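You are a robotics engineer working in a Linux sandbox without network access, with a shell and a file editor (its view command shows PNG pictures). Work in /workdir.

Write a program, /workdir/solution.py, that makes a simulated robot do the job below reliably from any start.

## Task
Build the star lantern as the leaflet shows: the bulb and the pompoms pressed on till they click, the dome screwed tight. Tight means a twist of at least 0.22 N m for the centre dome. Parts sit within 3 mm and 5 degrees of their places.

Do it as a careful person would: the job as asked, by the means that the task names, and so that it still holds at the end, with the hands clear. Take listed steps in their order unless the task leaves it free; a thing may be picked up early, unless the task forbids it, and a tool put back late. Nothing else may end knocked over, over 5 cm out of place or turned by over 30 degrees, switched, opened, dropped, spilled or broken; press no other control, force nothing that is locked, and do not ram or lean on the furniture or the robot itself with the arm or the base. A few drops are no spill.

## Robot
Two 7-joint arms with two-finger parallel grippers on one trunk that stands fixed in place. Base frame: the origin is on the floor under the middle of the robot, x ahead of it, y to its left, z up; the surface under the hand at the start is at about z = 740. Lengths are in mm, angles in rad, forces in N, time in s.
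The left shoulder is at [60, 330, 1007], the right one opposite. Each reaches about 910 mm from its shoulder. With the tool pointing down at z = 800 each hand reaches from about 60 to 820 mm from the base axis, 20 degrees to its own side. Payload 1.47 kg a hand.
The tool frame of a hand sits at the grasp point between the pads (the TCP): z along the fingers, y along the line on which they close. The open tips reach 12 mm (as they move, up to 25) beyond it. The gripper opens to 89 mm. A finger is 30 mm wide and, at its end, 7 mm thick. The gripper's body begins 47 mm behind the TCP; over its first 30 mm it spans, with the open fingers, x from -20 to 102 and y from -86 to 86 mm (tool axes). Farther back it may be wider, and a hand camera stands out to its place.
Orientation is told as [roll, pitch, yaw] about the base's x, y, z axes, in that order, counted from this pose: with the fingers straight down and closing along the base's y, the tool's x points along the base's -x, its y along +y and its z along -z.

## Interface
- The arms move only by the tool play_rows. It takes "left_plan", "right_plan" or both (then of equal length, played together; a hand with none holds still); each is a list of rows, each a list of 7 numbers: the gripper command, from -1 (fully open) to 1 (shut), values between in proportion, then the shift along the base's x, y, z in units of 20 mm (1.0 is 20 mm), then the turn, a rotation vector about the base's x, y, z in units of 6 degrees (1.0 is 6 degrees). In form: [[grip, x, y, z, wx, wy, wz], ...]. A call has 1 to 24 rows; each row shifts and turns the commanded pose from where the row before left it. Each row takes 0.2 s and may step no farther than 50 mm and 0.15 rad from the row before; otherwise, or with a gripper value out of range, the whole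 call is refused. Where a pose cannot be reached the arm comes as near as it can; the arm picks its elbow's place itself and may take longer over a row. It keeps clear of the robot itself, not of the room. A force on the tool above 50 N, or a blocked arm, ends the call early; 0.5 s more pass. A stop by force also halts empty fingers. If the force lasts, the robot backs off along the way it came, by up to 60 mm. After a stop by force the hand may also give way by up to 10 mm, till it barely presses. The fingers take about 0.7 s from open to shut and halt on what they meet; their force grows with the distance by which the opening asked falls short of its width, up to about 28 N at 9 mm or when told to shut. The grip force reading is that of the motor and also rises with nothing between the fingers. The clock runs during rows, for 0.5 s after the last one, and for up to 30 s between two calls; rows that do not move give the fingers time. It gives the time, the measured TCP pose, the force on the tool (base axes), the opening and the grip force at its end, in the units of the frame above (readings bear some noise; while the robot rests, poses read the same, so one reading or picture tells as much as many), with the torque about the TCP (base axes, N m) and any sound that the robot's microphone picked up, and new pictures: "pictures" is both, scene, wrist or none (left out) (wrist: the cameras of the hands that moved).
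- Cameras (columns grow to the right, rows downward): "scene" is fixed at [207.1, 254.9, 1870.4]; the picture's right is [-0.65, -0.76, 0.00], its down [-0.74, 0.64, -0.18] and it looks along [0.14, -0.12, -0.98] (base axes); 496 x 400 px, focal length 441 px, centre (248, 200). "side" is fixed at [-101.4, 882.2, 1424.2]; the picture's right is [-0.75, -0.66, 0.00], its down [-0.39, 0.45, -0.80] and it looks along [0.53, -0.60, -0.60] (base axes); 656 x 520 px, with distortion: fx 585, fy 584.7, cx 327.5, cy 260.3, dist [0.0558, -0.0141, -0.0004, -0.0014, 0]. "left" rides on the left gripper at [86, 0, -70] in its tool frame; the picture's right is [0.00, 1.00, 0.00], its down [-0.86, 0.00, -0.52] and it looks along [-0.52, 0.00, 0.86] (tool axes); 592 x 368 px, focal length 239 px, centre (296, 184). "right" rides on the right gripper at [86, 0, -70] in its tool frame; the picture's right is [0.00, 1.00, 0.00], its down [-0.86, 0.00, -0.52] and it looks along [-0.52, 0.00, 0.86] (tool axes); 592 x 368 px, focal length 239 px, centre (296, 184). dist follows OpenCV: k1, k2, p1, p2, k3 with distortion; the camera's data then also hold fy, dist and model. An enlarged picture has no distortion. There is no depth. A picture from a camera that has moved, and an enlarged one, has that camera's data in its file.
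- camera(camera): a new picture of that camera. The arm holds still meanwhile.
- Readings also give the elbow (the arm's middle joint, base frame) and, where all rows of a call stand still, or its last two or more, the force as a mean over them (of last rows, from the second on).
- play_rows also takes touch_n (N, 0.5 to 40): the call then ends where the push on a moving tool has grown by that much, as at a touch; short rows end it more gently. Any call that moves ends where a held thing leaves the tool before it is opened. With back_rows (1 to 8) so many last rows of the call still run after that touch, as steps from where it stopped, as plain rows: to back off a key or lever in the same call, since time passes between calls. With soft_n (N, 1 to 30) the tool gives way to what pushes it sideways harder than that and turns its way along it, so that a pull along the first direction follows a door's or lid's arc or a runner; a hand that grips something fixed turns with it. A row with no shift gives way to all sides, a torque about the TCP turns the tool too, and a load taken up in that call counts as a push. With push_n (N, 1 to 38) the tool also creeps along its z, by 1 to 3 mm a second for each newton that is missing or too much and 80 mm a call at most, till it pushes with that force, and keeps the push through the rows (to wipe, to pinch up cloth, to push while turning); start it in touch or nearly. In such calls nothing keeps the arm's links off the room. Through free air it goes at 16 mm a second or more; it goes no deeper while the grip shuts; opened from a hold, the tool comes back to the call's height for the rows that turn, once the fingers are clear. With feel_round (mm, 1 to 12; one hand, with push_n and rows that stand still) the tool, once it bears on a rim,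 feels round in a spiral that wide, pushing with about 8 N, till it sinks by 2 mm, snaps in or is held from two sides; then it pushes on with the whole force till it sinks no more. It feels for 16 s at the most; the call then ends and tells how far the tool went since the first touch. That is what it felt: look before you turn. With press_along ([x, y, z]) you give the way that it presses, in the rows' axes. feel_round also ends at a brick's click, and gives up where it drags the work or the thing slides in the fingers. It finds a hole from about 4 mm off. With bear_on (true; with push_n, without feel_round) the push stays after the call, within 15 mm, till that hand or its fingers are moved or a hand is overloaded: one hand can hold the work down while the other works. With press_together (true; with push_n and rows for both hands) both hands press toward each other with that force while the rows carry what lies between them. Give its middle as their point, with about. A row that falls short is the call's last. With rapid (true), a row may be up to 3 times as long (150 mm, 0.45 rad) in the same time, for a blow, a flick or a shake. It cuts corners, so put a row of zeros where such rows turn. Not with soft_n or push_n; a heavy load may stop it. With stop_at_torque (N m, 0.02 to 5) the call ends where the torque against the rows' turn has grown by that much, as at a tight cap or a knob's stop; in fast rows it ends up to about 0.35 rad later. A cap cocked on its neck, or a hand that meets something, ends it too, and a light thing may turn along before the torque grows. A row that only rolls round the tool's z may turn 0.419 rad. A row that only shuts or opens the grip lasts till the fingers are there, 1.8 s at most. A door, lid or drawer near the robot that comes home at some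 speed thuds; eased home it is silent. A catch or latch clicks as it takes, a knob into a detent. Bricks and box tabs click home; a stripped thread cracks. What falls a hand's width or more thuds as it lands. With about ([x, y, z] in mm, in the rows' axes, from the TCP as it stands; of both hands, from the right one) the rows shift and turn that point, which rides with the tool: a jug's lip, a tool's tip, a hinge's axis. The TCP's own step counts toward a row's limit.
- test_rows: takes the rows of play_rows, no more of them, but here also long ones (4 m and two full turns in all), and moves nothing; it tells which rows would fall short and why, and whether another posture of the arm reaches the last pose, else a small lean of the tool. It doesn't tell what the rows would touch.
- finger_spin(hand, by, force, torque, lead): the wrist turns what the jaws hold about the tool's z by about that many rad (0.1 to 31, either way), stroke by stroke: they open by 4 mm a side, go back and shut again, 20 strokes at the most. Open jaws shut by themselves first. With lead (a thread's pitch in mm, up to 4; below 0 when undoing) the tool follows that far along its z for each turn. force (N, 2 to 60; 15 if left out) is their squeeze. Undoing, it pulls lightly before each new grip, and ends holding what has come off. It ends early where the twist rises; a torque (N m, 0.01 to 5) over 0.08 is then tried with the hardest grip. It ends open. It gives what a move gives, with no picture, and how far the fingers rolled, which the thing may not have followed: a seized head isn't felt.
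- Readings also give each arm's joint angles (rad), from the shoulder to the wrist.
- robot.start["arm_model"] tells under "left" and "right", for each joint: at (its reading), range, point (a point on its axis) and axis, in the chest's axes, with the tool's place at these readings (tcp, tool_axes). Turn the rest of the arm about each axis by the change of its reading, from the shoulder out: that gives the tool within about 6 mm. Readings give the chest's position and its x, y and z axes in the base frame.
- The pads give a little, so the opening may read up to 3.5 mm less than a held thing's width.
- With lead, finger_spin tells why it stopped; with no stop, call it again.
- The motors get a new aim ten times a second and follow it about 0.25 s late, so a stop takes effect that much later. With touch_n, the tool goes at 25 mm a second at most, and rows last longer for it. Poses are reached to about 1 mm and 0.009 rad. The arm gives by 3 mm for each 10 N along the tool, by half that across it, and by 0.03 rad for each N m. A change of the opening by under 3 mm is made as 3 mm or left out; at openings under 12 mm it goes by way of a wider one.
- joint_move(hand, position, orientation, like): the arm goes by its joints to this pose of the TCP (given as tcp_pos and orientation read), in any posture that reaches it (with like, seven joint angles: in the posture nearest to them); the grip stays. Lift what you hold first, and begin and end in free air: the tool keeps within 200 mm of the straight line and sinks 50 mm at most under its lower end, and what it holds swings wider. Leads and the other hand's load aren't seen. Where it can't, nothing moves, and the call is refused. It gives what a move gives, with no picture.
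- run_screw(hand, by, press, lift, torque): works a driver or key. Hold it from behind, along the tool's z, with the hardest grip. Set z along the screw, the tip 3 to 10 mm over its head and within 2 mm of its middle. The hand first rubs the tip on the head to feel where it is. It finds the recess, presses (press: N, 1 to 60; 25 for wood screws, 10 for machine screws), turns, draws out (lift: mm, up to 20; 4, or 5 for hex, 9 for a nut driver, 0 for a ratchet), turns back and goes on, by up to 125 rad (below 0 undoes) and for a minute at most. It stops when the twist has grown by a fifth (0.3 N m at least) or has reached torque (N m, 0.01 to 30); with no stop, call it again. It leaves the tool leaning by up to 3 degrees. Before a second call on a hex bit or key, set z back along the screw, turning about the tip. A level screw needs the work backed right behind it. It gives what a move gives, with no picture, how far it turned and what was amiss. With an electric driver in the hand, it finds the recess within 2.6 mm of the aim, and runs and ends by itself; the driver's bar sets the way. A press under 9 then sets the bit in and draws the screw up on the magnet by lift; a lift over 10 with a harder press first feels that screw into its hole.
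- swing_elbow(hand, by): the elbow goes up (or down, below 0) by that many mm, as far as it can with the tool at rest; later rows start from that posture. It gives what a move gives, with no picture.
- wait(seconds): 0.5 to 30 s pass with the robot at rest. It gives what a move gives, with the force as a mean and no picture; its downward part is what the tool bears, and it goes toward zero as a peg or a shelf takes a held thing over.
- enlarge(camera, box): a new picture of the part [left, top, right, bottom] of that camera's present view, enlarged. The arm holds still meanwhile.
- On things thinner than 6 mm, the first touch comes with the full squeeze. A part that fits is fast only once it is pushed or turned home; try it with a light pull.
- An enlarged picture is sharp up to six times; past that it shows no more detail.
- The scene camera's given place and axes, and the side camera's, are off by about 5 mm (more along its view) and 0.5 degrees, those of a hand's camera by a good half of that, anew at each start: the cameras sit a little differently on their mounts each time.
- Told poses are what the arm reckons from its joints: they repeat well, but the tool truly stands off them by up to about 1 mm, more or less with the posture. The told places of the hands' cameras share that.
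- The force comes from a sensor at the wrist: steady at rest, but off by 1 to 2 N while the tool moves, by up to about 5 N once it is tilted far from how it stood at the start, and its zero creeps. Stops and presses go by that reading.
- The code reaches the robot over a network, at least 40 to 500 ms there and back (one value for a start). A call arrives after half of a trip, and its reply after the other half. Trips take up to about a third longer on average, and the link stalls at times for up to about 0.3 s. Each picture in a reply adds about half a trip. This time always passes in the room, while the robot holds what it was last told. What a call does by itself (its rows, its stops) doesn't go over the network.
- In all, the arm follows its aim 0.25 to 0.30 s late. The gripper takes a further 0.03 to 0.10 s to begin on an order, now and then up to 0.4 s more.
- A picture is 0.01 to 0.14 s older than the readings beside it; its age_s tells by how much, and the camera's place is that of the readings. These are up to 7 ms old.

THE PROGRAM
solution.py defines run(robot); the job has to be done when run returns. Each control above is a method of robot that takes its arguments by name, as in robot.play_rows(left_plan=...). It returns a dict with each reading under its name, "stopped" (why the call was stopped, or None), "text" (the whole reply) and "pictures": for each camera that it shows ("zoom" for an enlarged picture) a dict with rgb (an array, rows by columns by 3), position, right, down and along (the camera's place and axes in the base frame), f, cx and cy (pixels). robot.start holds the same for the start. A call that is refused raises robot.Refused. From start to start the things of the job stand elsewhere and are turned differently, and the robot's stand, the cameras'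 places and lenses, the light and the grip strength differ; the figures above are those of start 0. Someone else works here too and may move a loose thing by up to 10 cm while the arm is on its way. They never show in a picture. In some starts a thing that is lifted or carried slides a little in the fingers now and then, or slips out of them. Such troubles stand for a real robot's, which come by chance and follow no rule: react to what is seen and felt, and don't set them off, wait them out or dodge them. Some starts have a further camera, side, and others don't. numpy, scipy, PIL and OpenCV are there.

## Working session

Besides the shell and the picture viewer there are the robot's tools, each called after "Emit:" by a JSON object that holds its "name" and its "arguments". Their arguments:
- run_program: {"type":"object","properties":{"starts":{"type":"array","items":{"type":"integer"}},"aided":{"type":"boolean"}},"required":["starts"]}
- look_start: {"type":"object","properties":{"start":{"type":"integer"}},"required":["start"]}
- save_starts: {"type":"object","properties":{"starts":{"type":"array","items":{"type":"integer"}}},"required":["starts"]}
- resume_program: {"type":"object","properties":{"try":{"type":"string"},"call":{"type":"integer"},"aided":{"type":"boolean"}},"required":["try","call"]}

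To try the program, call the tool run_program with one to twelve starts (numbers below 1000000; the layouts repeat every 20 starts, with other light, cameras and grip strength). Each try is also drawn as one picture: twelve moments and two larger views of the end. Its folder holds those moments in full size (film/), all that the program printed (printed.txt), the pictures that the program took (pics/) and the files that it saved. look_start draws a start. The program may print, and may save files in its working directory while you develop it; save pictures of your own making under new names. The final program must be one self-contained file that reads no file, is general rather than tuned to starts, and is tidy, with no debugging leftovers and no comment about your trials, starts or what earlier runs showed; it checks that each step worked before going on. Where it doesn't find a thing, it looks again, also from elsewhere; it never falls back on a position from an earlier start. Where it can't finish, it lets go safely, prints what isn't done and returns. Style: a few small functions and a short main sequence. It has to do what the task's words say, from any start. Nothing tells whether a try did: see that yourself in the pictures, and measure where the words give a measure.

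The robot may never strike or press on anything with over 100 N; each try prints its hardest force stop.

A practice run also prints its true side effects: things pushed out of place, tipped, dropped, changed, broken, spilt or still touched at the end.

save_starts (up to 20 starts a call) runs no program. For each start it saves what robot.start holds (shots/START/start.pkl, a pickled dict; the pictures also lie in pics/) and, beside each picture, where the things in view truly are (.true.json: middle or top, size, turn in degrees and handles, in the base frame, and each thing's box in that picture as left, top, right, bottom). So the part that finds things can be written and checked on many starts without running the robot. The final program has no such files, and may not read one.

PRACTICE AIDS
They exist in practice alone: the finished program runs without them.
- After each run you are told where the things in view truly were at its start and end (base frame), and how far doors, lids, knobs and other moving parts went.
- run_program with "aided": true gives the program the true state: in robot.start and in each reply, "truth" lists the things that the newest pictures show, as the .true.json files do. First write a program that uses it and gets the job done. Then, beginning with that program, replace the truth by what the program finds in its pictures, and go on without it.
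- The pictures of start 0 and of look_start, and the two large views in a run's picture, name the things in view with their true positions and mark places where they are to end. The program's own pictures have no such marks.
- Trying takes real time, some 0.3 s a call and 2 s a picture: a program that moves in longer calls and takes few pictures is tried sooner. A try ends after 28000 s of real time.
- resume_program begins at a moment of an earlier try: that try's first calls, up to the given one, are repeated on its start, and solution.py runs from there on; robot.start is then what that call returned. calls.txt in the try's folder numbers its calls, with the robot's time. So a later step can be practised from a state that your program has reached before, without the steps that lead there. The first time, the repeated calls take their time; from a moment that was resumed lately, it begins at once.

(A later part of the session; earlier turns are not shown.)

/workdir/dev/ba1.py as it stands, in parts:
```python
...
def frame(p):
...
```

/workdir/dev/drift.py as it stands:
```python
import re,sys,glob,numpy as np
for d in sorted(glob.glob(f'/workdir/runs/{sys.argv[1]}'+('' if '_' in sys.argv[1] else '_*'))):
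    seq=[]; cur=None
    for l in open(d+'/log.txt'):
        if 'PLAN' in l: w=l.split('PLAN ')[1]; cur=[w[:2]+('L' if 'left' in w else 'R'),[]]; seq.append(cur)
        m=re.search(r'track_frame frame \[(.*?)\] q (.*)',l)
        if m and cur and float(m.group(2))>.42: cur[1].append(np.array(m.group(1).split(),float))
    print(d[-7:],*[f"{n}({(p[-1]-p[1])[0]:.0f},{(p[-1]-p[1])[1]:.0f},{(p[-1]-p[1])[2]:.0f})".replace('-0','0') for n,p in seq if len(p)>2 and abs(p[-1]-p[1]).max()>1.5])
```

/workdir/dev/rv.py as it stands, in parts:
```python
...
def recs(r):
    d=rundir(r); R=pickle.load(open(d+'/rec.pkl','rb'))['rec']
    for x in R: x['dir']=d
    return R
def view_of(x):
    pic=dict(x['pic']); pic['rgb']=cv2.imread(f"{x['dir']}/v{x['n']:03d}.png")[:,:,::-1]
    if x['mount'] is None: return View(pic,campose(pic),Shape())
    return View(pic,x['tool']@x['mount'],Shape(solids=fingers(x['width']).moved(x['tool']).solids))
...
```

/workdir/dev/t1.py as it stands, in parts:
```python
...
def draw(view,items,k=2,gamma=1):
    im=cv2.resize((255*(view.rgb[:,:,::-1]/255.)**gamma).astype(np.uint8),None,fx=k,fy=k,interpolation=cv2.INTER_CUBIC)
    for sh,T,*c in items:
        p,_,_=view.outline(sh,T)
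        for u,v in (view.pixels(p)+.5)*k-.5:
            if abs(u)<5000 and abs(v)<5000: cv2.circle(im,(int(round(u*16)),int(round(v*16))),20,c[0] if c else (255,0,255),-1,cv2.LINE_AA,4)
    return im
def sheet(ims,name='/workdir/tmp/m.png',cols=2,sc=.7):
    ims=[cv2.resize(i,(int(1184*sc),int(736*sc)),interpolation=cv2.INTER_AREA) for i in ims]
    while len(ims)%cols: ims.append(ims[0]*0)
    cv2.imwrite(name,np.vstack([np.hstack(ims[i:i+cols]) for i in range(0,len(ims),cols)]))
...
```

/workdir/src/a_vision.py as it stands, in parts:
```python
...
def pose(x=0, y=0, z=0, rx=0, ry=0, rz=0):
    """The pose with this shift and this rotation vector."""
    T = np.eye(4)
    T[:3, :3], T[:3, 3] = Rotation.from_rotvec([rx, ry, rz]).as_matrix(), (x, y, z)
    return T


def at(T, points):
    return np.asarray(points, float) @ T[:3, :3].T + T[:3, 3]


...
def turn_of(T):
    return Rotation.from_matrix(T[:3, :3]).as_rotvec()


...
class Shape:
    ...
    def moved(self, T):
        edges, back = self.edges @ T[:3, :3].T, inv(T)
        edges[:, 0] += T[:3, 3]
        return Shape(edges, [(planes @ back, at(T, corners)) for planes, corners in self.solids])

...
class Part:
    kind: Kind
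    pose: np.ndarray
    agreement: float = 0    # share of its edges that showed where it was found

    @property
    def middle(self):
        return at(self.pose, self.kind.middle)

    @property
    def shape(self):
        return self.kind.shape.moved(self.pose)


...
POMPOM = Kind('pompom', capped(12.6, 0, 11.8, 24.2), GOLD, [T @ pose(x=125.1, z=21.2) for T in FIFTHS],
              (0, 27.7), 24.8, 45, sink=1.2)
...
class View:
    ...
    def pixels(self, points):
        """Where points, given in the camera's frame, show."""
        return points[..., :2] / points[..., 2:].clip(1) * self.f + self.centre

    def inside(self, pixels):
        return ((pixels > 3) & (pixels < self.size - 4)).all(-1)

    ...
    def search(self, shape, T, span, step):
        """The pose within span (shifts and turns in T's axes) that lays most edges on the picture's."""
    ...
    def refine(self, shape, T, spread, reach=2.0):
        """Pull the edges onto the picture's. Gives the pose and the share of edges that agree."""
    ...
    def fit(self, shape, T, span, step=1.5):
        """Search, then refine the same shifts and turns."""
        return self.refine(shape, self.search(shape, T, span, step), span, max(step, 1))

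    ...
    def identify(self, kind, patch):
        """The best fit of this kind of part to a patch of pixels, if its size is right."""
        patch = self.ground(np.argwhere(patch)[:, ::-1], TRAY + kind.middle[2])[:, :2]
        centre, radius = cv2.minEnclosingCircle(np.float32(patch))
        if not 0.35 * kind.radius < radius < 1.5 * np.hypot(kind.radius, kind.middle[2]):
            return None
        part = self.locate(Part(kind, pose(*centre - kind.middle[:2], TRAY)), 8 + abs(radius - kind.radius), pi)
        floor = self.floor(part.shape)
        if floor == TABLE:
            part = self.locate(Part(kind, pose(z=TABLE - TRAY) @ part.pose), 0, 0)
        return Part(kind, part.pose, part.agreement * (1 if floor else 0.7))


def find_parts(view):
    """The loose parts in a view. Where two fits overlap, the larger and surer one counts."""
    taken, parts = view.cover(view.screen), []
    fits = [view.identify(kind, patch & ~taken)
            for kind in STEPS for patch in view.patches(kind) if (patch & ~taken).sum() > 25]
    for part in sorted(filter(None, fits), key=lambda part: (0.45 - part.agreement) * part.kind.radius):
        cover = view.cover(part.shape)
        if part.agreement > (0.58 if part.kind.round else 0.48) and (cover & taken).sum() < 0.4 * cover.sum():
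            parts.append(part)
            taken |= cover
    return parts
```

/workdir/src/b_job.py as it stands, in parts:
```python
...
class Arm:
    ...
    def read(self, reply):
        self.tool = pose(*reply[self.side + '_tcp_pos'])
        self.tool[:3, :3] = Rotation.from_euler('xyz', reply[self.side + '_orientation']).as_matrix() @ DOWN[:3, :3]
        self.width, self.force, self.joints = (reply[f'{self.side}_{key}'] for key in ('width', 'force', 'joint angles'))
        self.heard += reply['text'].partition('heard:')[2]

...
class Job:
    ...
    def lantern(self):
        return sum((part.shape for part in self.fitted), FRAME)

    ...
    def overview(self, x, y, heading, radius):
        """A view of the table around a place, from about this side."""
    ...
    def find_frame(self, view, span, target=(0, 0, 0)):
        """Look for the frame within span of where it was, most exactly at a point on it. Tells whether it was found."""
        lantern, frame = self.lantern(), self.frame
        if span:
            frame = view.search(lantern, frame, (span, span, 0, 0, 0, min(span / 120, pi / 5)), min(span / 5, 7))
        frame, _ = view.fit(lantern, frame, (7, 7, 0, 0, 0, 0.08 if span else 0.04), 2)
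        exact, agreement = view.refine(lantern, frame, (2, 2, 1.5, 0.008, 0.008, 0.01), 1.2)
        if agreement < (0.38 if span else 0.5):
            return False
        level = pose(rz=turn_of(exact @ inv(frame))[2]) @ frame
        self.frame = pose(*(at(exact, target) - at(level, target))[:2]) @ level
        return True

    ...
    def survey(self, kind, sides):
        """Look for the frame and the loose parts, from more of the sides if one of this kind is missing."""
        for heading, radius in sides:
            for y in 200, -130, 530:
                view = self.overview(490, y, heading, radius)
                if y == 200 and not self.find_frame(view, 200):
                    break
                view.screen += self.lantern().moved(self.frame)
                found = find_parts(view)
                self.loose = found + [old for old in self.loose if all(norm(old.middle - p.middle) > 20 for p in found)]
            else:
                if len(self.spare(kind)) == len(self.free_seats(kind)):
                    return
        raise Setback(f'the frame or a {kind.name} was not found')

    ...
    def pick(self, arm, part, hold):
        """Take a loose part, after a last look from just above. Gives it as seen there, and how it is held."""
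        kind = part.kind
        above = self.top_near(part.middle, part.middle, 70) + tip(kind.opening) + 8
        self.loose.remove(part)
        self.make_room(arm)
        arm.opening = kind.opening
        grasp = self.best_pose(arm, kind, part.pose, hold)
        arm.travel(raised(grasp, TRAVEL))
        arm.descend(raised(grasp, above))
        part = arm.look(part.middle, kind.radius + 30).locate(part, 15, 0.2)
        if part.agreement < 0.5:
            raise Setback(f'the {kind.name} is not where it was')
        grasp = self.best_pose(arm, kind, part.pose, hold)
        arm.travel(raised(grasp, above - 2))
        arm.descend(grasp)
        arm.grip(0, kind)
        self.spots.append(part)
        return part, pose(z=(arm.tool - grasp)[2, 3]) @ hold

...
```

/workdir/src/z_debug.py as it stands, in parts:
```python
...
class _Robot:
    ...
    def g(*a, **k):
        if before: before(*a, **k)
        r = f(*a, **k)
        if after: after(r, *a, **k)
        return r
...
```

```bash
cd /workdir; python3 - <<'E'
def sub(s,a,b):
    assert s.count(a)==1,(s.count(a),a); return s.replace(a,b)
p='src/a_vision.py'; s=open(p).read()
s=sub(s,"""        return Part(kind, part.pose, part.agreement * (1 if floor else 0.7))
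""","""        shown = self.inside(self.pixels(at(inv(self.camera), part.shape.points))).mean()
        return Part(kind, part.pose, part.agreement * shown * (1 if floor else 0.7))
""")
s=sub(s,"if part.agreement > (0.58 if part.kind.round else 0.48) and","if part.sure and")
s=sub(s,"""    @property
    def shape(self):
        return self.kind.shape.moved(self.pose)
""","""    @property
    def shape(self):
        return self.kind.shape.moved(self.pose)

    @property
    def sure(self):
        return self.agreement > (0.58 if self.kind.round else 0.48)
""")
open(p,'w').write(s)
p='src/b_job.py'; s=open(p).read()
s=sub(s,"if part.agreement < 0.5:","if not part.sure:")
open(p,'w').write(s)
E
./build.sh z_debug.py; cd dev; python3 t9.py 3 018 | grep '?'; python3 - <<'E'
from rv import *
ims=[]
for s,k in ((2,0),(9,0),(9,2),(9,14)):
    x=[x for x in recs(f'018_start{s}') if any(f[0]=='find_parts' for f in x['fits'])][k]; v=view_of(x); fr=[f[2] for f in x['fits'] if f[1]=='frame']; F=fr[0] if fr else x['frame']
    v.screen+=lantern(x).moved(F); ims.append(draw(v,[(p.kind.shape,p.pose,(255,0,255)) for p in find_parts(v) if p.kind is POMPOM],gamma=1))
sheet(ims,cols=2,sc=.6)
E
```

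```text
896 ../dev/sol.py
start1: 3ri.62 3st.72 1ha.65 1ri?.54 1bu.85 | 5ri.61 5po.85 | 1ha.81 5st.77 1do.89 1bu.87
start10: 1ri.71 1ha.83 3st.70 1do.87 1ri?.54 1bu.85 | 5ri.77 5po.88 | 1ha.84 5st.76 1do.89 1bu.91
start13: 3ri.57 1ha.65 3st.56 1ri?.51 1bu.81 | 5ri.74 5po.92 | 1ha.75 5st.68 1do.82 1bu.82
start15: 1do.74 1ri?.55 4st.51 1bu.72 | 5ri.75 5po.91 | 1ha.67 5st.62 1do.72 1bu.75
start5: 4ri.57 1ha.73 2st.69 1do?.79 1bu.83 | 5ri.65 4po.89 1po?.92 | 1ha.83 5st.73 1do?.85 1bu.84
start7: 4ri.51 1do.67 1st.53 1bu.73 | 4ri.69 4po.69 1po?.87 | 1ha.76 1do.78 4st.57 1bu.77
```

View /workdir/tmp/m.png

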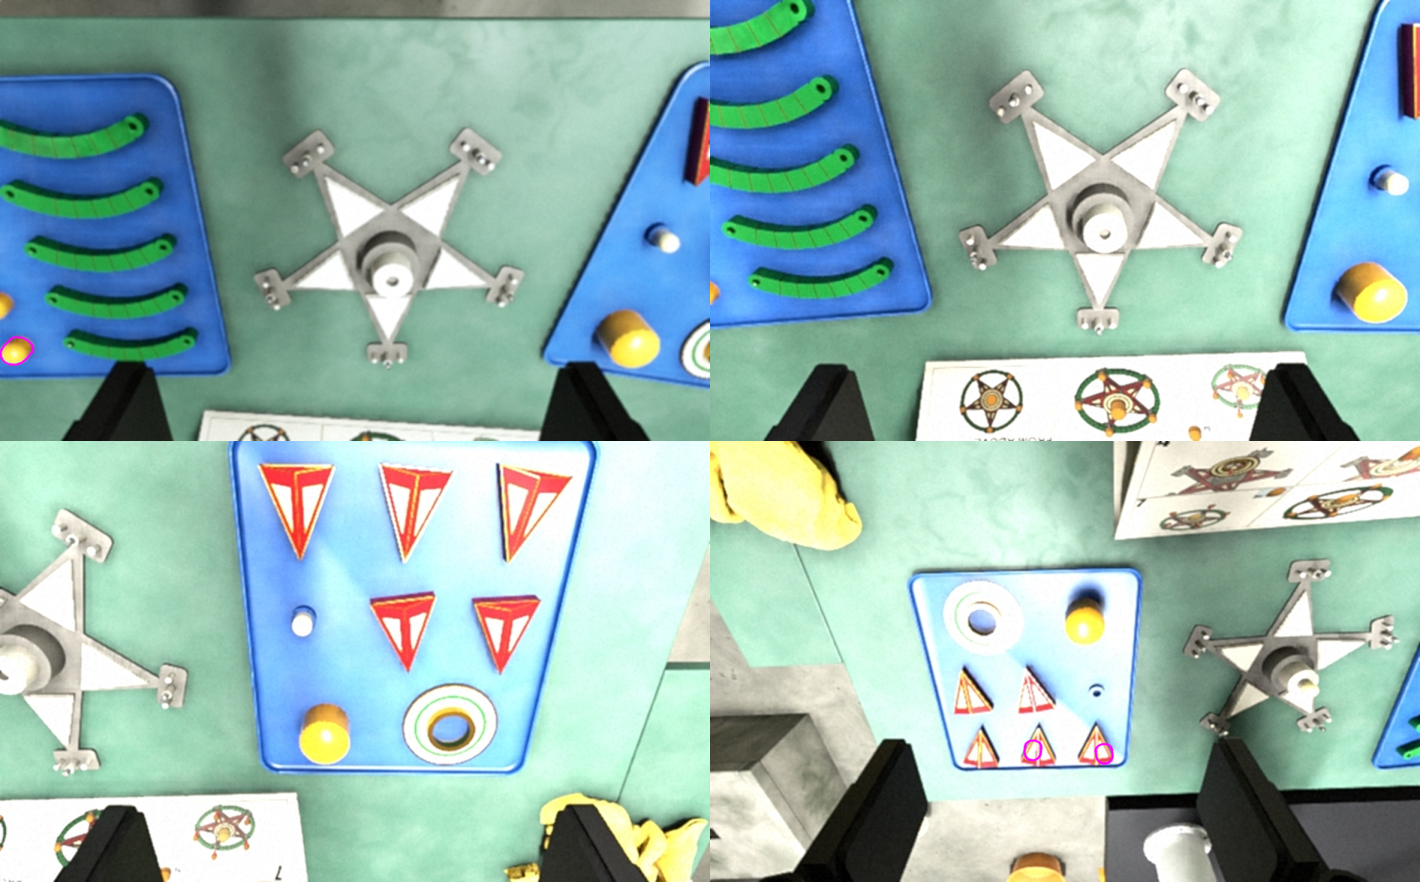

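```bash
cd /workdir; python3 - <<'E'
def sub(s,a,b):
    assert s.count(a)==1,(s.count(a),a); return s.replace(a,b)
p='src/a_vision.py'; s=open(p).read()
s=sub(s,"""        shown = self.inside(self.pixels(at(inv(self.camera), part.shape.points))).mean()
        return Part(kind, part.pose, part.agreement * shown * (1 if floor else 0.7))
""","""        whole = self.inside(self.pixels(at(inv(self.camera), part.shape.points))).mean() > 0.88
        return Part(kind, part.pose, part.agreement * whole * (1 if floor else 0.7))
""")
open(p,'w').write(s)
p='src/b_job.py'; s=open(p).read()
s=sub(s,"view = self.overview(490, y, heading, radius)","view = self.overview(np.clip(self.frame[0, 3], 450, 530), y, heading, radius)")
open(p,'w').write(s)
E
./build.sh z_debug.py; cd dev; cat > t10.py <<'E'
from rv import *
import sol
from multiprocessing import Pool
def one(r):
    rng=np.random.default_rng(1); out=[]
    X=[x for x in recs(r) if x['fits'] and x['fits'][0][0]=='track_frame' and len(x['fits'])==2]
    X=sorted(X,key=lambda x:x['fits'][1][3]); X=X[:3]+X[5::5]
    for x in X:
        v=view_of(x); F=x['fits'][1][2]; F=pose(F[0,3],F[1,3],740,rz=turn_of(F)[2]); L=lantern(x)
        for d,span in (4,0),(12,0),(30,0),(15,20),(40,20),(80,20):
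            a=rng.uniform(0,6.3); f=pose(d*np.cos(a),d*np.sin(a))@F@pose(rz=rng.uniform(-1,1)*min(d,20)/200)
            if span: f=v.search(L,f,(span,span,0,0,0,span/120),4)
            f,_=v.fit(L,f,(7,7,0,0,0,.08 if span else .04),2); e,q=v.refine(L,f,(2,2,1.5,.008,.008,.01),1.2)
            t=x['cur'][3][:3,3]; out.append((d,span,norm(at(e,t)-at(x['fits'][1][2],t)),q))
    return out
if __name__=='__main__':
    o=np.vstack(Pool(2).map(one,[f'018_start{s}' for s in (2,4,9,15,19,1)]))
    for d,span in (4,0),(12,0),(30,0),(15,20),(40,20),(80,20):
        m=o[(o[:,0]==d)&(o[:,1]==span)]; g=m[:,2]<1.5
        print(d,span,'right',g.sum(),np.sort(m[g,3])[:4].round(2),'wrong',(~g).sum(),[(round(q,2),round(e)) for e,q in sorted(m[~g][:,2:].tolist(),key=lambda r:-r[1])[:6]])
E
time python3 t10.py
```

```text
896 ../dev/sol.py
4 0 right 36 [0.4  0.47 0.47 0.48] wrong 0 []
12 0 right 9 [0.4  0.43 0.46 0.46] wrong 27 [(0.48, 2), (0.42, 3), (0.42, 2), (0.41, 2), (0.41, 4), (0.4, 2)]
30 0 right 0 [] wrong 36 [(0.28, 16), (0.28, 33), (0.26, 8), (0.26, 21), (0.26, 19), (0.26, 24)]
15 20 right 35 [0.4  0.47 0.47 0.47] wrong 1 [(0.16, 50)]
40 20 right 4 [0.29 0.63 0.66 0.68] wrong 32 [(0.42, 3), (0.38, 2), (0.37, 6), (0.37, 4), (0.36, 5), (0.32, 3)]
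80 20 right 0 [] wrong 36 [(0.28, 69), (0.27, 85), (0.24, 60), (0.23, 65), (0.23, 115), (0.23, 67)]
real	0m37.940s
user	1m13.628s
sys	0m0.457s
```

```bash
cd /workdir; sed -i 's/(0.38 if span else 0.5)/(0.36 if span else 0.5)/' src/b_job.py; ./build.sh z_debug.py
```

```text
896 ../dev/sol.py
```

Emit:
{"name": "run_program", "arguments": {"starts": [0,1,4,5,6,7,9,11,14,16,17,18], "aided": true}}

```text
start 0: the program ran to its end; ended at 763 s after 363 calls; force stops 0; side effects: none; picture: runs/020_start0/film.png
truly, at the start (base frame, mm): lantern frame middle [500.0, 225.0, 768.0], turned -89.0 degrees; star point middle [359.0, 618.0, 757.0], turned -9.0 degrees; ring arc middle [362.0, -42.0, 752.0], turned -5.0 degrees; star point middle [357.0, 531.0, 757.0], turned -5.0 degrees; ring arc middle [418.0, -46.0, 752.0], turned -5.0 degrees; star point middle [356.0, 444.0, 757.0], turned -1.0 degrees; ring arc middle [474.0, -50.0, 752.0], turned -5.0 degrees; star point middle [459.0, 620.0, 757.0], turned 3.0 degrees; ring arc middle [529.0, -55.0, 752.0], turned -5.0 degrees; star point middle [457.0, 533.0, 757.0], turned 7.0 degrees; ring arc middle [585.0, -59.0, 752.0], turned -5.0 degrees; halo disc middle [558.0, 584.0, 751.0], turned -91.0 degrees; pompom middle [349.0, -169.0, 756.0], turned -95.0 degrees; pompom middle [407.0, -174.0, 756.0], turned -95.0 degrees; pompom middle [465.0, -178.0, 756.0], turned -95.0 degrees; pompom middle [522.0, -183.0, 756.0], turned -95.0 degrees
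truly, at the end (base frame, mm): lantern frame middle [514.0, 219.0, 768.0], turned -91.0 degrees; star point middle [582.0, 217.0, 758.0], turned -2.0 degrees; ring arc middle [468.0, 109.0, 753.0], turned -109.0 degrees; star point middle [527.0, 146.0, 758.0], turned -73.0 degrees; ring arc middle [389.0, 221.0, 753.0], turned 179.0 degrees; star point middle [444.0, 176.0, 758.0], turned -145.0 degrees; ring arc middle [599.0, 148.0, 753.0], turned -37.0 degrees; star point middle [531.0, 290.0, 758.0], turned 70.0 degrees; ring arc middle [602.0, 285.0, 753.0], turned 35.0 degrees; star point middle [446.0, 265.0, 758.0], turned 143.0 degrees; ring arc middle [472.0, 331.0, 753.0], turned 107.0 degrees; halo disc middle [506.0, 219.0, 778.0], turned -93.0 degrees; pompom middle [403.0, 148.0, 773.0], turned -60.0 degrees; pompom middle [631.0, 216.0, 773.0], turned 99.0 degrees; pompom middle [407.0, 295.0, 773.0], turned -126.0 degrees; pompom middle [547.0, 337.0, 773.0], turned -101.0 degrees
the pompom is not where it was
The lantern is built.

start 1: the program ran to its end; ended at 774 s after 379 calls; force stops 0; side effects: none; picture: runs/020_start1/film.png
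truly, at the start (base frame, mm): lantern frame middle [611.0, 157.0, 768.0], turned -90.0 degrees; star point middle [449.0, 575.0, 757.0], turned 0.0 degrees; ring arc middle [449.0, -98.0, 752.0], turned 1.0 degrees; star point middle [461.0, 489.0, 757.0], turned 4.0 degrees; ring arc middle [505.0, -97.0, 752.0], turned 1.0 degrees; star point middle [472.0, 403.0, 757.0], turned 8.0 degrees; ring arc middle [561.0, -97.0, 752.0], turned 1.0 degrees; star point middle [548.0, 591.0, 757.0], turned 12.0 degrees; ring arc middle [617.0, -96.0, 752.0], turned 1.0 degrees; star point middle [559.0, 505.0, 757.0], turned 16.0 degrees; ring arc middle [673.0, -96.0, 752.0], turned 1.0 degrees; halo disc middle [651.0, 571.0, 751.0], turned -82.0 degrees; pompom middle [447.0, -226.0, 756.0], turned -89.0 degrees; pompom middle [505.0, -225.0, 756.0], turned -89.0 degrees; pompom middle [563.0, -225.0, 756.0], turned -89.0 degrees; pompom middle [621.0, -224.0, 756.0], turned -89.0 degrees
truly, at the end (base frame, mm): lantern frame middle [608.0, 154.0, 768.0], turned -91.0 degrees; star point middle [675.0, 153.0, 758.0], turned -1.0 degrees; ring arc middle [694.0, 84.0, 753.0], turned -37.0 degrees; star point middle [622.0, 82.0, 758.0], turned -73.0 degrees; ring arc middle [695.0, 222.0, 753.0], turned 35.0 degrees; star point middle [538.0, 111.0, 758.0], turned -145.0 degrees; ring arc middle [565.0, 266.0, 753.0], turned 107.0 degrees; star point middle [624.0, 225.0, 758.0], turned 71.0 degrees; ring arc middle [483.0, 156.0, 753.0], turned 179.0 degrees; star point middle [540.0, 199.0, 758.0], turned 143.0 degrees; ring arc middle [562.0, 43.0, 753.0], turned -109.0 degrees; halo disc middle [600.0, 154.0, 778.0], turned -83.0 degrees; pompom middle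 [640.0, 272.0, 773.0], turned -49.0 degrees; pompom middle [500.0, 229.0, 773.0], turned -127.0 degrees; pompom middle [725.0, 152.0, 773.0], turned -31.0 degrees; pompom middle [498.0, 82.0, 773.0], turned -114.0 degrees
The lantern is built.

start 4: the program ran to its end; ended at 814 s after 350 calls; force stops 0; side effects: none; picture: runs/020_start4/film.png
truly, at the start (base frame, mm): lantern frame middle [486.0, 189.0, 768.0], turned -98.0 degrees; star point middle [381.0, 607.0, 757.0], turned -8.0 degrees; ring arc middle [363.0, -98.0, 752.0], turned -2.0 degrees; star point middle [381.0, 521.0, 757.0], turned -4.0 degrees; ring arc middle [419.0, -100.0, 752.0], turned -2.0 degrees; star point middle [381.0, 434.0, 757.0], turned 0.0 degrees; ring arc middle [475.0, -102.0, 752.0], turned -2.0 degrees; star point middle [481.0, 611.0, 757.0], turned 4.0 degrees; ring arc middle [531.0, -104.0, 752.0], turned -2.0 degrees; star point middle [481.0, 524.0, 757.0], turned 8.0 degrees; ring arc middle [587.0, -106.0, 752.0], turned -2.0 degrees; halo disc middle [580.0, 577.0, 751.0], turned -90.0 degrees; pompom middle [356.0, -226.0, 756.0], turned -92.0 degrees; pompom middle [414.0, -228.0, 756.0], turned -92.0 degrees; pompom middle [472.0, -230.0, 756.0], turned -92.0 degrees; pompom middle [530.0, -232.0, 756.0], turned -92.0 degrees
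truly, at the end (base frame, mm): lantern frame middle [494.0, 188.0, 768.0], turned -99.0 degrees; star point middle [561.0, 177.0, 758.0], turned -9.0 degrees; ring arc middle [433.0, 85.0, 753.0], turned -117.0 degrees; star point middle [498.0, 115.0, 758.0], turned -81.0 degrees; ring arc middle [371.0, 207.0, 753.0], turned 171.0 degrees; star point middle [419.0, 155.0, 758.0], turned -153.0 degrees; ring arc middle [568.0, 106.0, 753.0], turned -45.0 degrees; star point middle [521.0, 256.0, 758.0], turned 63.0 degrees; ring arc middle [590.0, 241.0, 753.0], turned 27.0 degrees; star point middle [433.0, 243.0, 758.0], turned 135.0 degrees; ring arc middle [468.0, 304.0, 753.0], turned 99.0 degrees; halo disc middle [486.0, 189.0, 778.0], turned -81.0 degrees; pompom middle [610.0, 169.0, 773.0], turned 109.0 degrees; pompom middle [398.0, 277.0, 773.0], turned -133.0 degrees; pompom middle [543.0, 300.0, 773.0], turned -56.0 degrees; pompom middle [375.0, 132.0, 773.0], turned -36.0 degrees
The lantern is built.

start 5: the program ran to its end; ended at 736 s after 349 calls; force stops 0; side effects: none; picture: runs/020_start5/film.png
truly, at the start (base frame, mm): lantern frame middle [523.0, 168.0, 768.0], turned -89.0 degrees; star point middle [410.0, 575.0, 757.0], turned -11.0 degrees; ring arc middle [404.0, -95.0, 752.0], turned -1.0 degrees; star point middle [405.0, 488.0, 757.0], turned -7.0 degrees; ring arc middle [460.0, -96.0, 752.0], turned -1.0 degrees; star point middle [400.0, 401.0, 757.0], turned -3.0 degrees; ring arc middle [516.0, -97.0, 752.0], turned -1.0 degrees; star point middle [510.0, 572.0, 757.0], turned 1.0 degrees; ring arc middle [572.0, -98.0, 752.0], turned -1.0 degrees; star point middle [505.0, 486.0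, 757.0], turned 5.0 degrees; ring arc middle [628.0, -99.0, 752.0], turned -1.0 degrees; halo disc middle [607.0, 533.0, 751.0], turned -93.0 degrees; pompom middle [399.0, -223.0, 756.0], turned -91.0 degrees; pompom middle [457.0, -224.0, 756.0], turned -91.0 degrees; pompom middle [515.0, -225.0, 756.0], turned -91.0 degrees; pompom middle [573.0, -226.0, 756.0], turned -91.0 degrees
truly, at the end (base frame, mm): lantern frame middle [532.0, 165.0, 768.0], turned -91.0 degrees; star point middle [600.0, 164.0, 758.0], turned -1.0 degrees; ring arc middle [408.0, 168.0, 753.0], turned 179.0 degrees; star point middle [547.0, 93.0, 758.0], turned -73.0 degrees; ring arc middle [618.0, 95.0, 753.0], turned -37.0 degrees; star point middle [463.0, 122.0, 758.0], turned -145.0 degrees; ring arc middle [620.0, 232.0, 753.0], turned 35.0 degrees; star point middle [549.0, 236.0, 758.0], turned 71.0 degrees; ring arc middle [491.0, 277.0, 753.0], turned 107.0 degrees; star point middle [465.0, 211.0, 758.0], turned 143.0 degrees; ring arc middle [486.0, 55.0, 753.0], turned -109.0 degrees; halo disc middle [525.0, 165.0, 778.0], turned -94.0 degrees; pompom middle [650.0, 163.0, 773.0], turned -32.0 degrees; pompom middle [566.0, 283.0, 773.0], turned -49.0 degrees; pompom middle [425.0, 241.0, 773.0], turned -99.0 degrees; pompom middle [422.0, 94.0, 773.0], turned -27.0 degrees
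The lantern is built.

start 6: the program ran to its end; ended at 719 s after 346 calls; force stops 0; side effects: none; picture: runs/020_start6/film.png
truly, at the start (base frame, mm): lantern frame middle [472.0, 195.0, 768.0], turned -89.0 degrees; star point middle [380.0, 604.0, 757.0], turned -10.0 degrees; ring arc middle [335.0, -100.0, 752.0], turned 4.0 degrees; star point middle [377.0, 517.0, 757.0], turned -6.0 degrees; ring arc middle [391.0, -97.0, 752.0], turned 4.0 degrees; star point middle [373.0, 430.0, 757.0], turned -2.0 degrees; ring arc middle [447.0, -93.0, 752.0], turned 4.0 degrees; star point middle [480.0, 603.0, 757.0], turned 2.0 degrees; ring arc middle [503.0, -89.0, 752.0], turned 4.0 degrees; star point middle [477.0, 516.0, 757.0], turned 6.0 degrees; ring arc middle [558.0, -85.0, 752.0], turned 4.0 degrees; halo disc middle [578.0, 565.0, 751.0], turned -92.0 degrees; pompom middle [341.0, -228.0, 756.0], turned -86.0 degrees; pompom middle [398.0, -224.0, 756.0], turned -86.0 degrees; pompom middle [456.0, -221.0, 756.0], turned -86.0 degrees; pompom middle [514.0, -217.0, 756.0], turned -86.0 degrees
truly, at the end (base frame, mm): lantern frame middle [484.0, 193.0, 768.0], turned -89.0 degrees; star point middle [552.0, 195.0, 758.0], turned 1.0 degrees; ring arc middle [442.0, 81.0, 753.0], turned -107.0 degrees; star point middle [501.0, 122.0, 758.0], turned -71.0 degrees; ring arc middle [360.0, 191.0, 753.0], turned -179.0 degrees; star point middle [416.0, 148.0, 758.0], turned -143.0 degrees; ring arc middle [572.0, 126.0, 753.0], turned -35.0 degrees; star point middle [498.0, 265.0, 758.0], turned 73.0 degrees; ring arc middle [570.0, 264.0, 753.0], turned 37.0 degrees; star point middle [414.0, 236.0, 758.0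], turned 145.0 degrees; ring arc middle [438.0, 304.0, 753.0], turned 109.0 degrees; halo disc middle [477.0, 193.0, 778.0], turned -92.0 degrees; pompom middle [601.0, 195.0, 773.0], turned 110.0 degrees; pompom middle [374.0, 265.0, 773.0], turned -121.0 degrees; pompom middle [513.0, 313.0, 773.0], turned -73.0 degrees; pompom middle [377.0, 118.0, 773.0], turned -20.0 degrees
The lantern is built.

start 7: the program ran to its end; ended at 743 s after 342 calls; force stops 0; side effects: none; picture: runs/020_start7/film.png
truly, at the start (base frame, mm): lantern frame middle [420.0, 231.0, 768.0], turned -91.0 degrees; star point middle [317.0, 617.0, 757.0], turned 0.0 degrees; ring arc middle [314.0, -51.0, 752.0], turned -2.0 degrees; star point middle [330.0, 531.0, 757.0], turned 4.0 degrees; ring arc middle [370.0, -52.0, 752.0], turned -2.0 degrees; star point middle [342.0, 445.0, 757.0], turned 8.0 degrees; ring arc middle [426.0, -54.0, 752.0], turned -2.0 degrees; star point middle [416.0, 634.0, 757.0], turned 12.0 degrees; ring arc middle [482.0, -55.0, 752.0], turned -2.0 degrees; star point middle [428.0, 548.0, 757.0], turned 16.0 degrees; ring arc middle [538.0, -57.0, 752.0], turned -2.0 degrees; halo disc middle [519.0, 614.0, 751.0], turned -82.0 degrees; pompom middle [308.0, -179.0, 756.0], turned -92.0 degrees; pompom middle [366.0, -180.0, 756.0], turned -92.0 degrees; pompom middle [424.0, -182.0, 756.0], turned -92.0 degrees; pompom middle [482.0, -183.0, 756.0], turned -92.0 degrees
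truly, at the end (base frame, mm): lantern frame middle [430.0, 227.0, 768.0], turned -93.0 degrees; star point middle [497.0, 223.0, 758.0], turned -3.0 degrees; ring arc middle [380.0, 118.0, 753.0], turned -111.0 degrees; star point middle [441.0, 154.0, 758.0], turned -75.0 degrees; ring arc middle [513.0, 154.0, 753.0], turned -39.0 degrees; star point middle [359.0, 186.0, 758.0], turned -147.0 degrees; ring arc middle [305.0, 233.0, 753.0], turned 177.0 degrees; star point middle [449.0, 298.0, 758.0], turned 69.0 degrees; ring arc middle [520.0, 291.0, 753.0], turned 33.0 degrees; star point middle [363.0, 274.0, 758.0], turned 141.0 degrees; ring arc middle [391.0, 340.0, 753.0], turned 105.0 degrees; halo disc middle [422.0, 227.0, 778.0], turned -85.0 degrees; pompom middle [317.0, 159.0, 773.0], turned -59.0 degrees; pompom middle [547.0, 221.0, 773.0], turned 116.0 degrees; pompom middle [325.0, 305.0, 773.0], turned -129.0 degrees; pompom middle [466.0, 344.0, 773.0], turned -97.0 degrees
The lantern is built.

start 9: the program ran to its end; ended at 796 s after 340 calls; force stops 0; side effects: none; picture: runs/020_start9/film.png
truly, at the start (base frame, mm): lantern frame middle [465.0, 235.0, 768.0], turned -89.0 degrees; star point middle [340.0, 661.0, 757.0], turned -9.0 degrees; ring arc middle [305.0, -57.0, 752.0], turned 5.0 degrees; star point middle [338.0, 574.0, 757.0], turned -5.0 degrees; ring arc middle [361.0, -52.0, 752.0], turned 5.0 degrees; star point middle [337.0, 487.0, 757.0], turned -1.0 degrees; ring arc middle [417.0, -47.0, 752.0], turned 5.0 degrees; star point middle [440.0, 663.0, 757.0], turned 3.0 degrees; ring arc middle [473.0, -42.0, 752.0], turned 5.0 degrees; star point middle [438.0, 576.0, 757.0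], turned 7.0 degrees; ring arc middle [528.0, -37.0, 752.0], turned 5.0 degrees; halo disc middle [539.0, 627.0, 751.0], turned -91.0 degrees; pompom middle [314.0, -185.0, 756.0], turned -85.0 degrees; pompom middle [372.0, -179.0, 756.0], turned -85.0 degrees; pompom middle [429.0, -174.0, 756.0], turned -85.0 degrees; pompom middle [487.0, -169.0, 756.0], turned -85.0 degrees
truly, at the end (base frame, mm): lantern frame middle [473.0, 232.0, 768.0], turned -88.0 degrees; star point middle [541.0, 234.0, 758.0], turned 2.0 degrees; ring arc middle [432.0, 120.0, 753.0], turned -106.0 degrees; star point middle [490.0, 161.0, 758.0], turned -70.0 degrees; ring arc middle [348.0, 228.0, 753.0], turned -178.0 degrees; star point middle [405.0, 186.0, 758.0], turned -142.0 degrees; ring arc middle [561.0, 166.0, 753.0], turned -34.0 degrees; star point middle [486.0, 304.0, 758.0], turned 74.0 degrees; ring arc middle [558.0, 303.0, 753.0], turned 38.0 degrees; star point middle [402.0, 274.0, 758.0], turned 146.0 degrees; ring arc middle [426.0, 342.0, 753.0], turned 110.0 degrees; halo disc middle [465.0, 231.0, 778.0], turned -90.0 degrees; pompom middle [366.0, 155.0, 773.0], turned -47.0 degrees; pompom middle [590.0, 235.0, 773.0], turned -23.0 degrees; pompom middle [507.0, 114.0, 773.0], turned -125.0 degrees; pompom middle [362.0, 302.0, 773.0], turned -119.0 degrees
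The lantern is built.

start 11: the program ran to its end; ended at 844 s after 367 calls; force stops 0; side effects: none; picture: runs/020_start11/film.png
truly, at the start (base frame, mm): lantern frame middle [451.0, 232.0, 768.0], turned -85.0 degrees; star point middle [322.0, 654.0, 757.0], turned -15.0 degrees; ring arc middle [310.0, -43.0, 752.0], turned -6.0 degrees; star point middle [311.0, 568.0, 757.0], turned -11.0 degrees; ring arc middle [365.0, -49.0, 752.0], turned -6.0 degrees; star point middle [301.0, 482.0, 757.0], turned -7.0 degrees; ring arc middle [421.0, -55.0, 752.0], turned -6.0 degrees; star point middle [421.0, 646.0, 757.0], turned -3.0 degrees; ring arc middle [477.0, -60.0, 752.0], turned -6.0 degrees; star point middle [411.0, 559.0, 757.0], turned 1.0 degrees; ring arc middle [532.0, -66.0, 752.0], turned -6.0 degrees; halo disc middle [516.0, 600.0, 751.0], turned -97.0 degrees; pompom middle [294.0, -170.0, 756.0], turned -96.0 degrees; pompom middle [351.0, -176.0, 756.0], turned -96.0 degrees; pompom middle [409.0, -182.0, 756.0], turned -96.0 degrees; pompom middle [467.0, -188.0, 756.0], turned -96.0 degrees
truly, at the end (base frame, mm): lantern frame middle [454.0, 231.0, 768.0], turned -85.0 degrees; star point middle [522.0, 237.0, 758.0], turned 5.0 degrees; ring arc middle [420.0, 117.0, 753.0], turned -103.0 degrees; star point middle [476.0, 161.0, 758.0], turned -67.0 degrees; ring arc middle [547.0, 170.0, 753.0], turned -31.0 degrees; star point middle [389.0, 181.0, 758.0], turned -139.0 degrees; ring arc middle [330.0, 220.0, 753.0], turned -175.0 degrees; star point middle [464.0, 304.0, 758.0], turned 77.0 degrees; ring arc middle [401.0, 338.0, 753.0], turned 113.0 degrees; star point middle [382.0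, 269.0, 758.0], turned 149.0 degrees; ring arc middle [535.0, 307.0, 753.0], turned 41.0 degrees; halo disc middle [447.0, 231.0, 778.0], turned -93.0 degrees; pompom middle [352.0, 149.0, 773.0], turned -55.0 degrees; pompom middle [571.0, 241.0, 773.0], turned 134.0 degrees; pompom middle [340.0, 295.0, 773.0], turned -157.0 degrees; pompom middle [475.0, 352.0, 773.0], turned -155.0 degrees
The lantern is built.

start 14: the program ran to its end; ended at 697 s after 352 calls; force stops 0; side effects: none; picture: runs/020_start14/film.png
truly, at the start (base frame, mm): lantern frame middle [447.0, 161.0, 768.0], turned -96.0 degrees; star point middle [339.0, 591.0, 757.0], turned -14.0 degrees; ring arc middle [290.0, -103.0, 752.0], turned 0.0 degrees; star point middle [331.0, 505.0, 757.0], turned -10.0 degrees; ring arc middle [346.0, -103.0, 752.0], turned 0.0 degrees; star point middle [322.0, 418.0, 757.0], turned -6.0 degrees; ring arc middle [402.0, -104.0, 752.0], turned 0.0 degrees; star point middle [439.0, 585.0, 757.0], turned -2.0 degrees; ring arc middle [458.0, -104.0, 752.0], turned 0.0 degrees; star point middle [431.0, 498.0, 757.0], turned 2.0 degrees; ring arc middle [514.0, -104.0, 752.0], turned 0.0 degrees; halo disc middle [535.0, 541.0, 751.0], turned -96.0 degrees; pompom middle [287.0, -231.0, 756.0], turned -90.0 degrees; pompom middle [345.0, -231.0, 756.0], turned -90.0 degrees; pompom middle [403.0, -232.0, 756.0], turned -90.0 degrees; pompom middle [461.0, -232.0, 756.0], turned -90.0 degrees
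truly, at the end (base frame, mm): lantern frame middle [452.0, 158.0, 768.0], turned -97.0 degrees; star point middle [519.0, 150.0, 758.0], turned -7.0 degrees; ring arc middle [329.0, 174.0, 753.0], turned 173.0 degrees; star point middle [458.0, 85.0, 758.0], turned -79.0 degrees; ring arc middle [395.0, 54.0, 753.0], turned -115.0 degrees; star point middle [378.0, 123.0, 758.0], turned -151.0 degrees; ring arc middle [529.0, 79.0, 753.0], turned -43.0 degrees; star point middle [476.0, 228.0, 758.0], turned 65.0 degrees; ring arc middle [546.0, 216.0, 753.0], turned 29.0 degrees; star point middle [389.0, 211.0, 758.0], turned 137.0 degrees; ring arc middle [422.0, 274.0, 753.0], turned 101.0 degrees; halo disc middle [445.0, 159.0, 778.0], turned -102.0 degrees; pompom middle [353.0, 245.0, 773.0], turned -163.0 degrees; pompom middle [335.0, 99.0, 773.0], turned -76.0 degrees; pompom middle [568.0, 144.0, 773.0], turned 113.0 degrees; pompom middle [497.0, 273.0, 773.0], turned -56.0 degrees
The lantern is built.

start 16: the program ran to its end; ended at 669 s after 343 calls; force stops 0; side effects: none; picture: runs/020_start16/film.png
truly, at the start (base frame, mm): lantern frame middle [514.0, 179.0, 768.0], turned -84.0 degrees; star point middle [435.0, 602.0, 757.0], turned -5.0 degrees; ring arc middle [413.0, -101.0, 752.0], turned -1.0 degrees; star point middle [440.0, 515.0, 757.0], turned -1.0 degrees; ring arc middle [469.0, -102.0, 752.0], turned -1.0 degrees; star point middle [445.0, 429.0, 757.0], turned 3.0 degrees; ring arc middle [525.0, -102.0, 752.0], turned -1.0 degrees; star point middle [535.0, 611.0, 757.0], turned 7.0 degrees; ring arc middle [581.0, -103.0, 752.0], turned -1.0 degrees; star point middle [540.0, 525.0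, 757.0], turned 11.0 degrees; ring arc middle [637.0, -103.0, 752.0], turned -1.0 degrees; halo disc middle [636.0, 583.0, 751.0], turned -87.0 degrees; pompom middle [409.0, -229.0, 756.0], turned -91.0 degrees; pompom middle [467.0, -230.0, 756.0], turned -91.0 degrees; pompom middle [525.0, -230.0, 756.0], turned -91.0 degrees; pompom middle [583.0, -231.0, 756.0], turned -91.0 degrees
truly, at the end (base frame, mm): lantern frame middle [522.0, 177.0, 768.0], turned -84.0 degrees; star point middle [589.0, 184.0, 758.0], turned 6.0 degrees; ring arc middle [398.0, 164.0, 753.0], turned -174.0 degrees; star point middle [545.0, 107.0, 758.0], turned -66.0 degrees; ring arc middle [616.0, 118.0, 753.0], turned -30.0 degrees; star point middle [458.0, 126.0, 758.0], turned -138.0 degrees; ring arc middle [467.0, 283.0, 753.0], turned 114.0 degrees; star point middle [530.0, 250.0, 758.0], turned 78.0 degrees; ring arc middle [601.0, 255.0, 753.0], turned 42.0 degrees; star point middle [449.0, 214.0, 758.0], turned 150.0 degrees; ring arc middle [490.0, 62.0, 753.0], turned -102.0 degrees; halo disc middle [514.0, 176.0, 778.0], turned -81.0 degrees; pompom middle [639.0, 189.0, 773.0], turned 81.0 degrees; pompom middle [540.0, 299.0, 773.0], turned -73.0 degrees; pompom middle [406.0, 239.0, 773.0], turned -16.0 degrees; pompom middle [421.0, 93.0, 773.0], turned -109.0 degrees
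The lantern is built.

start 17: the program ran to its end; ended at 786 s after 344 calls; force stops 0; side effects: none; picture: runs/020_start17/film.png
truly, at the start (base frame, mm): lantern frame middle [511.0, 209.0, 768.0], turned -90.0 degrees; star point middle [436.0, 621.0, 757.0], turned -16.0 degrees; ring arc middle [414.0, -100.0, 752.0], turned -2.0 degrees; star point middle [425.0, 535.0, 757.0], turned -12.0 degrees; ring arc middle [470.0, -102.0, 752.0], turned -2.0 degrees; star point middle [413.0, 449.0, 757.0], turned -8.0 degrees; ring arc middle [526.0, -105.0, 752.0], turned -2.0 degrees; star point middle [536.0, 611.0, 757.0], turned -4.0 degrees; ring arc middle [582.0, -107.0, 752.0], turned -2.0 degrees; star point middle [524.0, 525.0, 757.0], turned 0.0 degrees; ring arc middle [638.0, -109.0, 752.0], turned -2.0 degrees; halo disc middle [630.0, 564.0, 751.0], turned -98.0 degrees; pompom middle [406.0, -228.0, 756.0], turned -92.0 degrees; pompom middle [464.0, -230.0, 756.0], turned -92.0 degrees; pompom middle [522.0, -233.0, 756.0], turned -92.0 degrees; pompom middle [580.0, -235.0, 756.0], turned -92.0 degrees
truly, at the end (base frame, mm): lantern frame middle [522.0, 200.0, 768.0], turned -91.0 degrees; star point middle [590.0, 199.0, 758.0], turned -1.0 degrees; ring arc middle [397.0, 202.0, 753.0], turned 179.0 degrees; star point middle [536.0, 128.0, 758.0], turned -73.0 degrees; ring arc middle [607.0, 131.0, 753.0], turned -37.0 degrees; star point middle [452.0, 157.0, 758.0], turned -145.0 degrees; ring arc middle [610.0, 268.0, 753.0], turned 35.0 degrees; star point middle [539.0, 272.0, 758.0], turned 71.0 degrees; ring arc middle [480.0, 312.0, 753.0], turned 107.0 degrees; star point middle [454.0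, 246.0, 758.0], turned 143.0 degrees; ring arc middle [476.0, 90.0, 753.0], turned -109.0 degrees; halo disc middle [514.0, 200.0, 778.0], turned -100.0 degrees; pompom middle [639.0, 199.0, 773.0], turned -33.0 degrees; pompom middle [555.0, 319.0, 773.0], turned -66.0 degrees; pompom middle [414.0, 276.0, 773.0], turned -100.0 degrees; pompom middle [412.0, 129.0, 773.0], turned -12.0 degrees
The lantern is built.

start 18: the program ran to its end; ended at 811 s after 386 calls; force stops 0; side effects: none; picture: runs/020_start18/film.png
truly, at the start (base frame, mm): lantern frame middle [473.0, 151.0, 768.0], turned -86.0 degrees; star point middle [356.0, 545.0, 757.0], turned -5.0 degrees; ring arc middle [344.0, -155.0, 752.0], turned 4.0 degrees; star point middle [361.0, 458.0, 757.0], turned -1.0 degrees; ring arc middle [400.0, -150.0, 752.0], turned 4.0 degrees; star point middle [366.0, 372.0, 757.0], turned 3.0 degrees; ring arc middle [456.0, -146.0, 752.0], turned 4.0 degrees; star point middle [455.0, 554.0, 757.0], turned 7.0 degrees; ring arc middle [512.0, -142.0, 752.0], turned 4.0 degrees; star point middle [460.0, 467.0, 757.0], turned 11.0 degrees; ring arc middle [568.0, -138.0, 752.0], turned 4.0 degrees; halo disc middle [557.0, 526.0, 751.0], turned -87.0 degrees; pompom middle [351.0, -283.0, 756.0], turned -86.0 degrees; pompom middle [409.0, -278.0, 756.0], turned -86.0 degrees; pompom middle [467.0, -274.0, 756.0], turned -86.0 degrees; pompom middle [525.0, -269.0, 756.0], turned -86.0 degrees
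truly, at the end (base frame, mm): lantern frame middle [483.0, 148.0, 768.0], turned -86.0 degrees; star point middle [551.0, 153.0, 758.0], turned 4.0 degrees; ring arc middle [359.0, 138.0, 753.0], turned -176.0 degrees; star point middle [504.0, 78.0, 758.0], turned -68.0 degrees; ring arc middle [575.0, 86.0, 753.0], turned -31.0 degrees; star point middle [418.0, 99.0, 758.0], turned -140.0 degrees; ring arc middle [448.0, 34.0, 753.0], turned -104.0 degrees; star point middle [494.0, 220.0, 758.0], turned 76.0 degrees; ring arc middle [431.0, 255.0, 753.0], turned 112.0 degrees; star point middle [411.0, 187.0, 758.0], turned 148.0 degrees; ring arc middle [564.0, 223.0, 753.0], turned 40.0 degrees; halo disc middle [475.0, 148.0, 778.0], turned -83.0 degrees; pompom middle [600.0, 157.0, 773.0], turned 69.0 degrees; pompom middle [505.0, 269.0, 773.0], turned -70.0 degrees; pompom middle [369.0, 213.0, 773.0], turned -87.0 degrees; pompom middle [380.0, 66.0, 773.0], turned -30.0 degrees
the ring arc is out of reach
The lantern is built.
```

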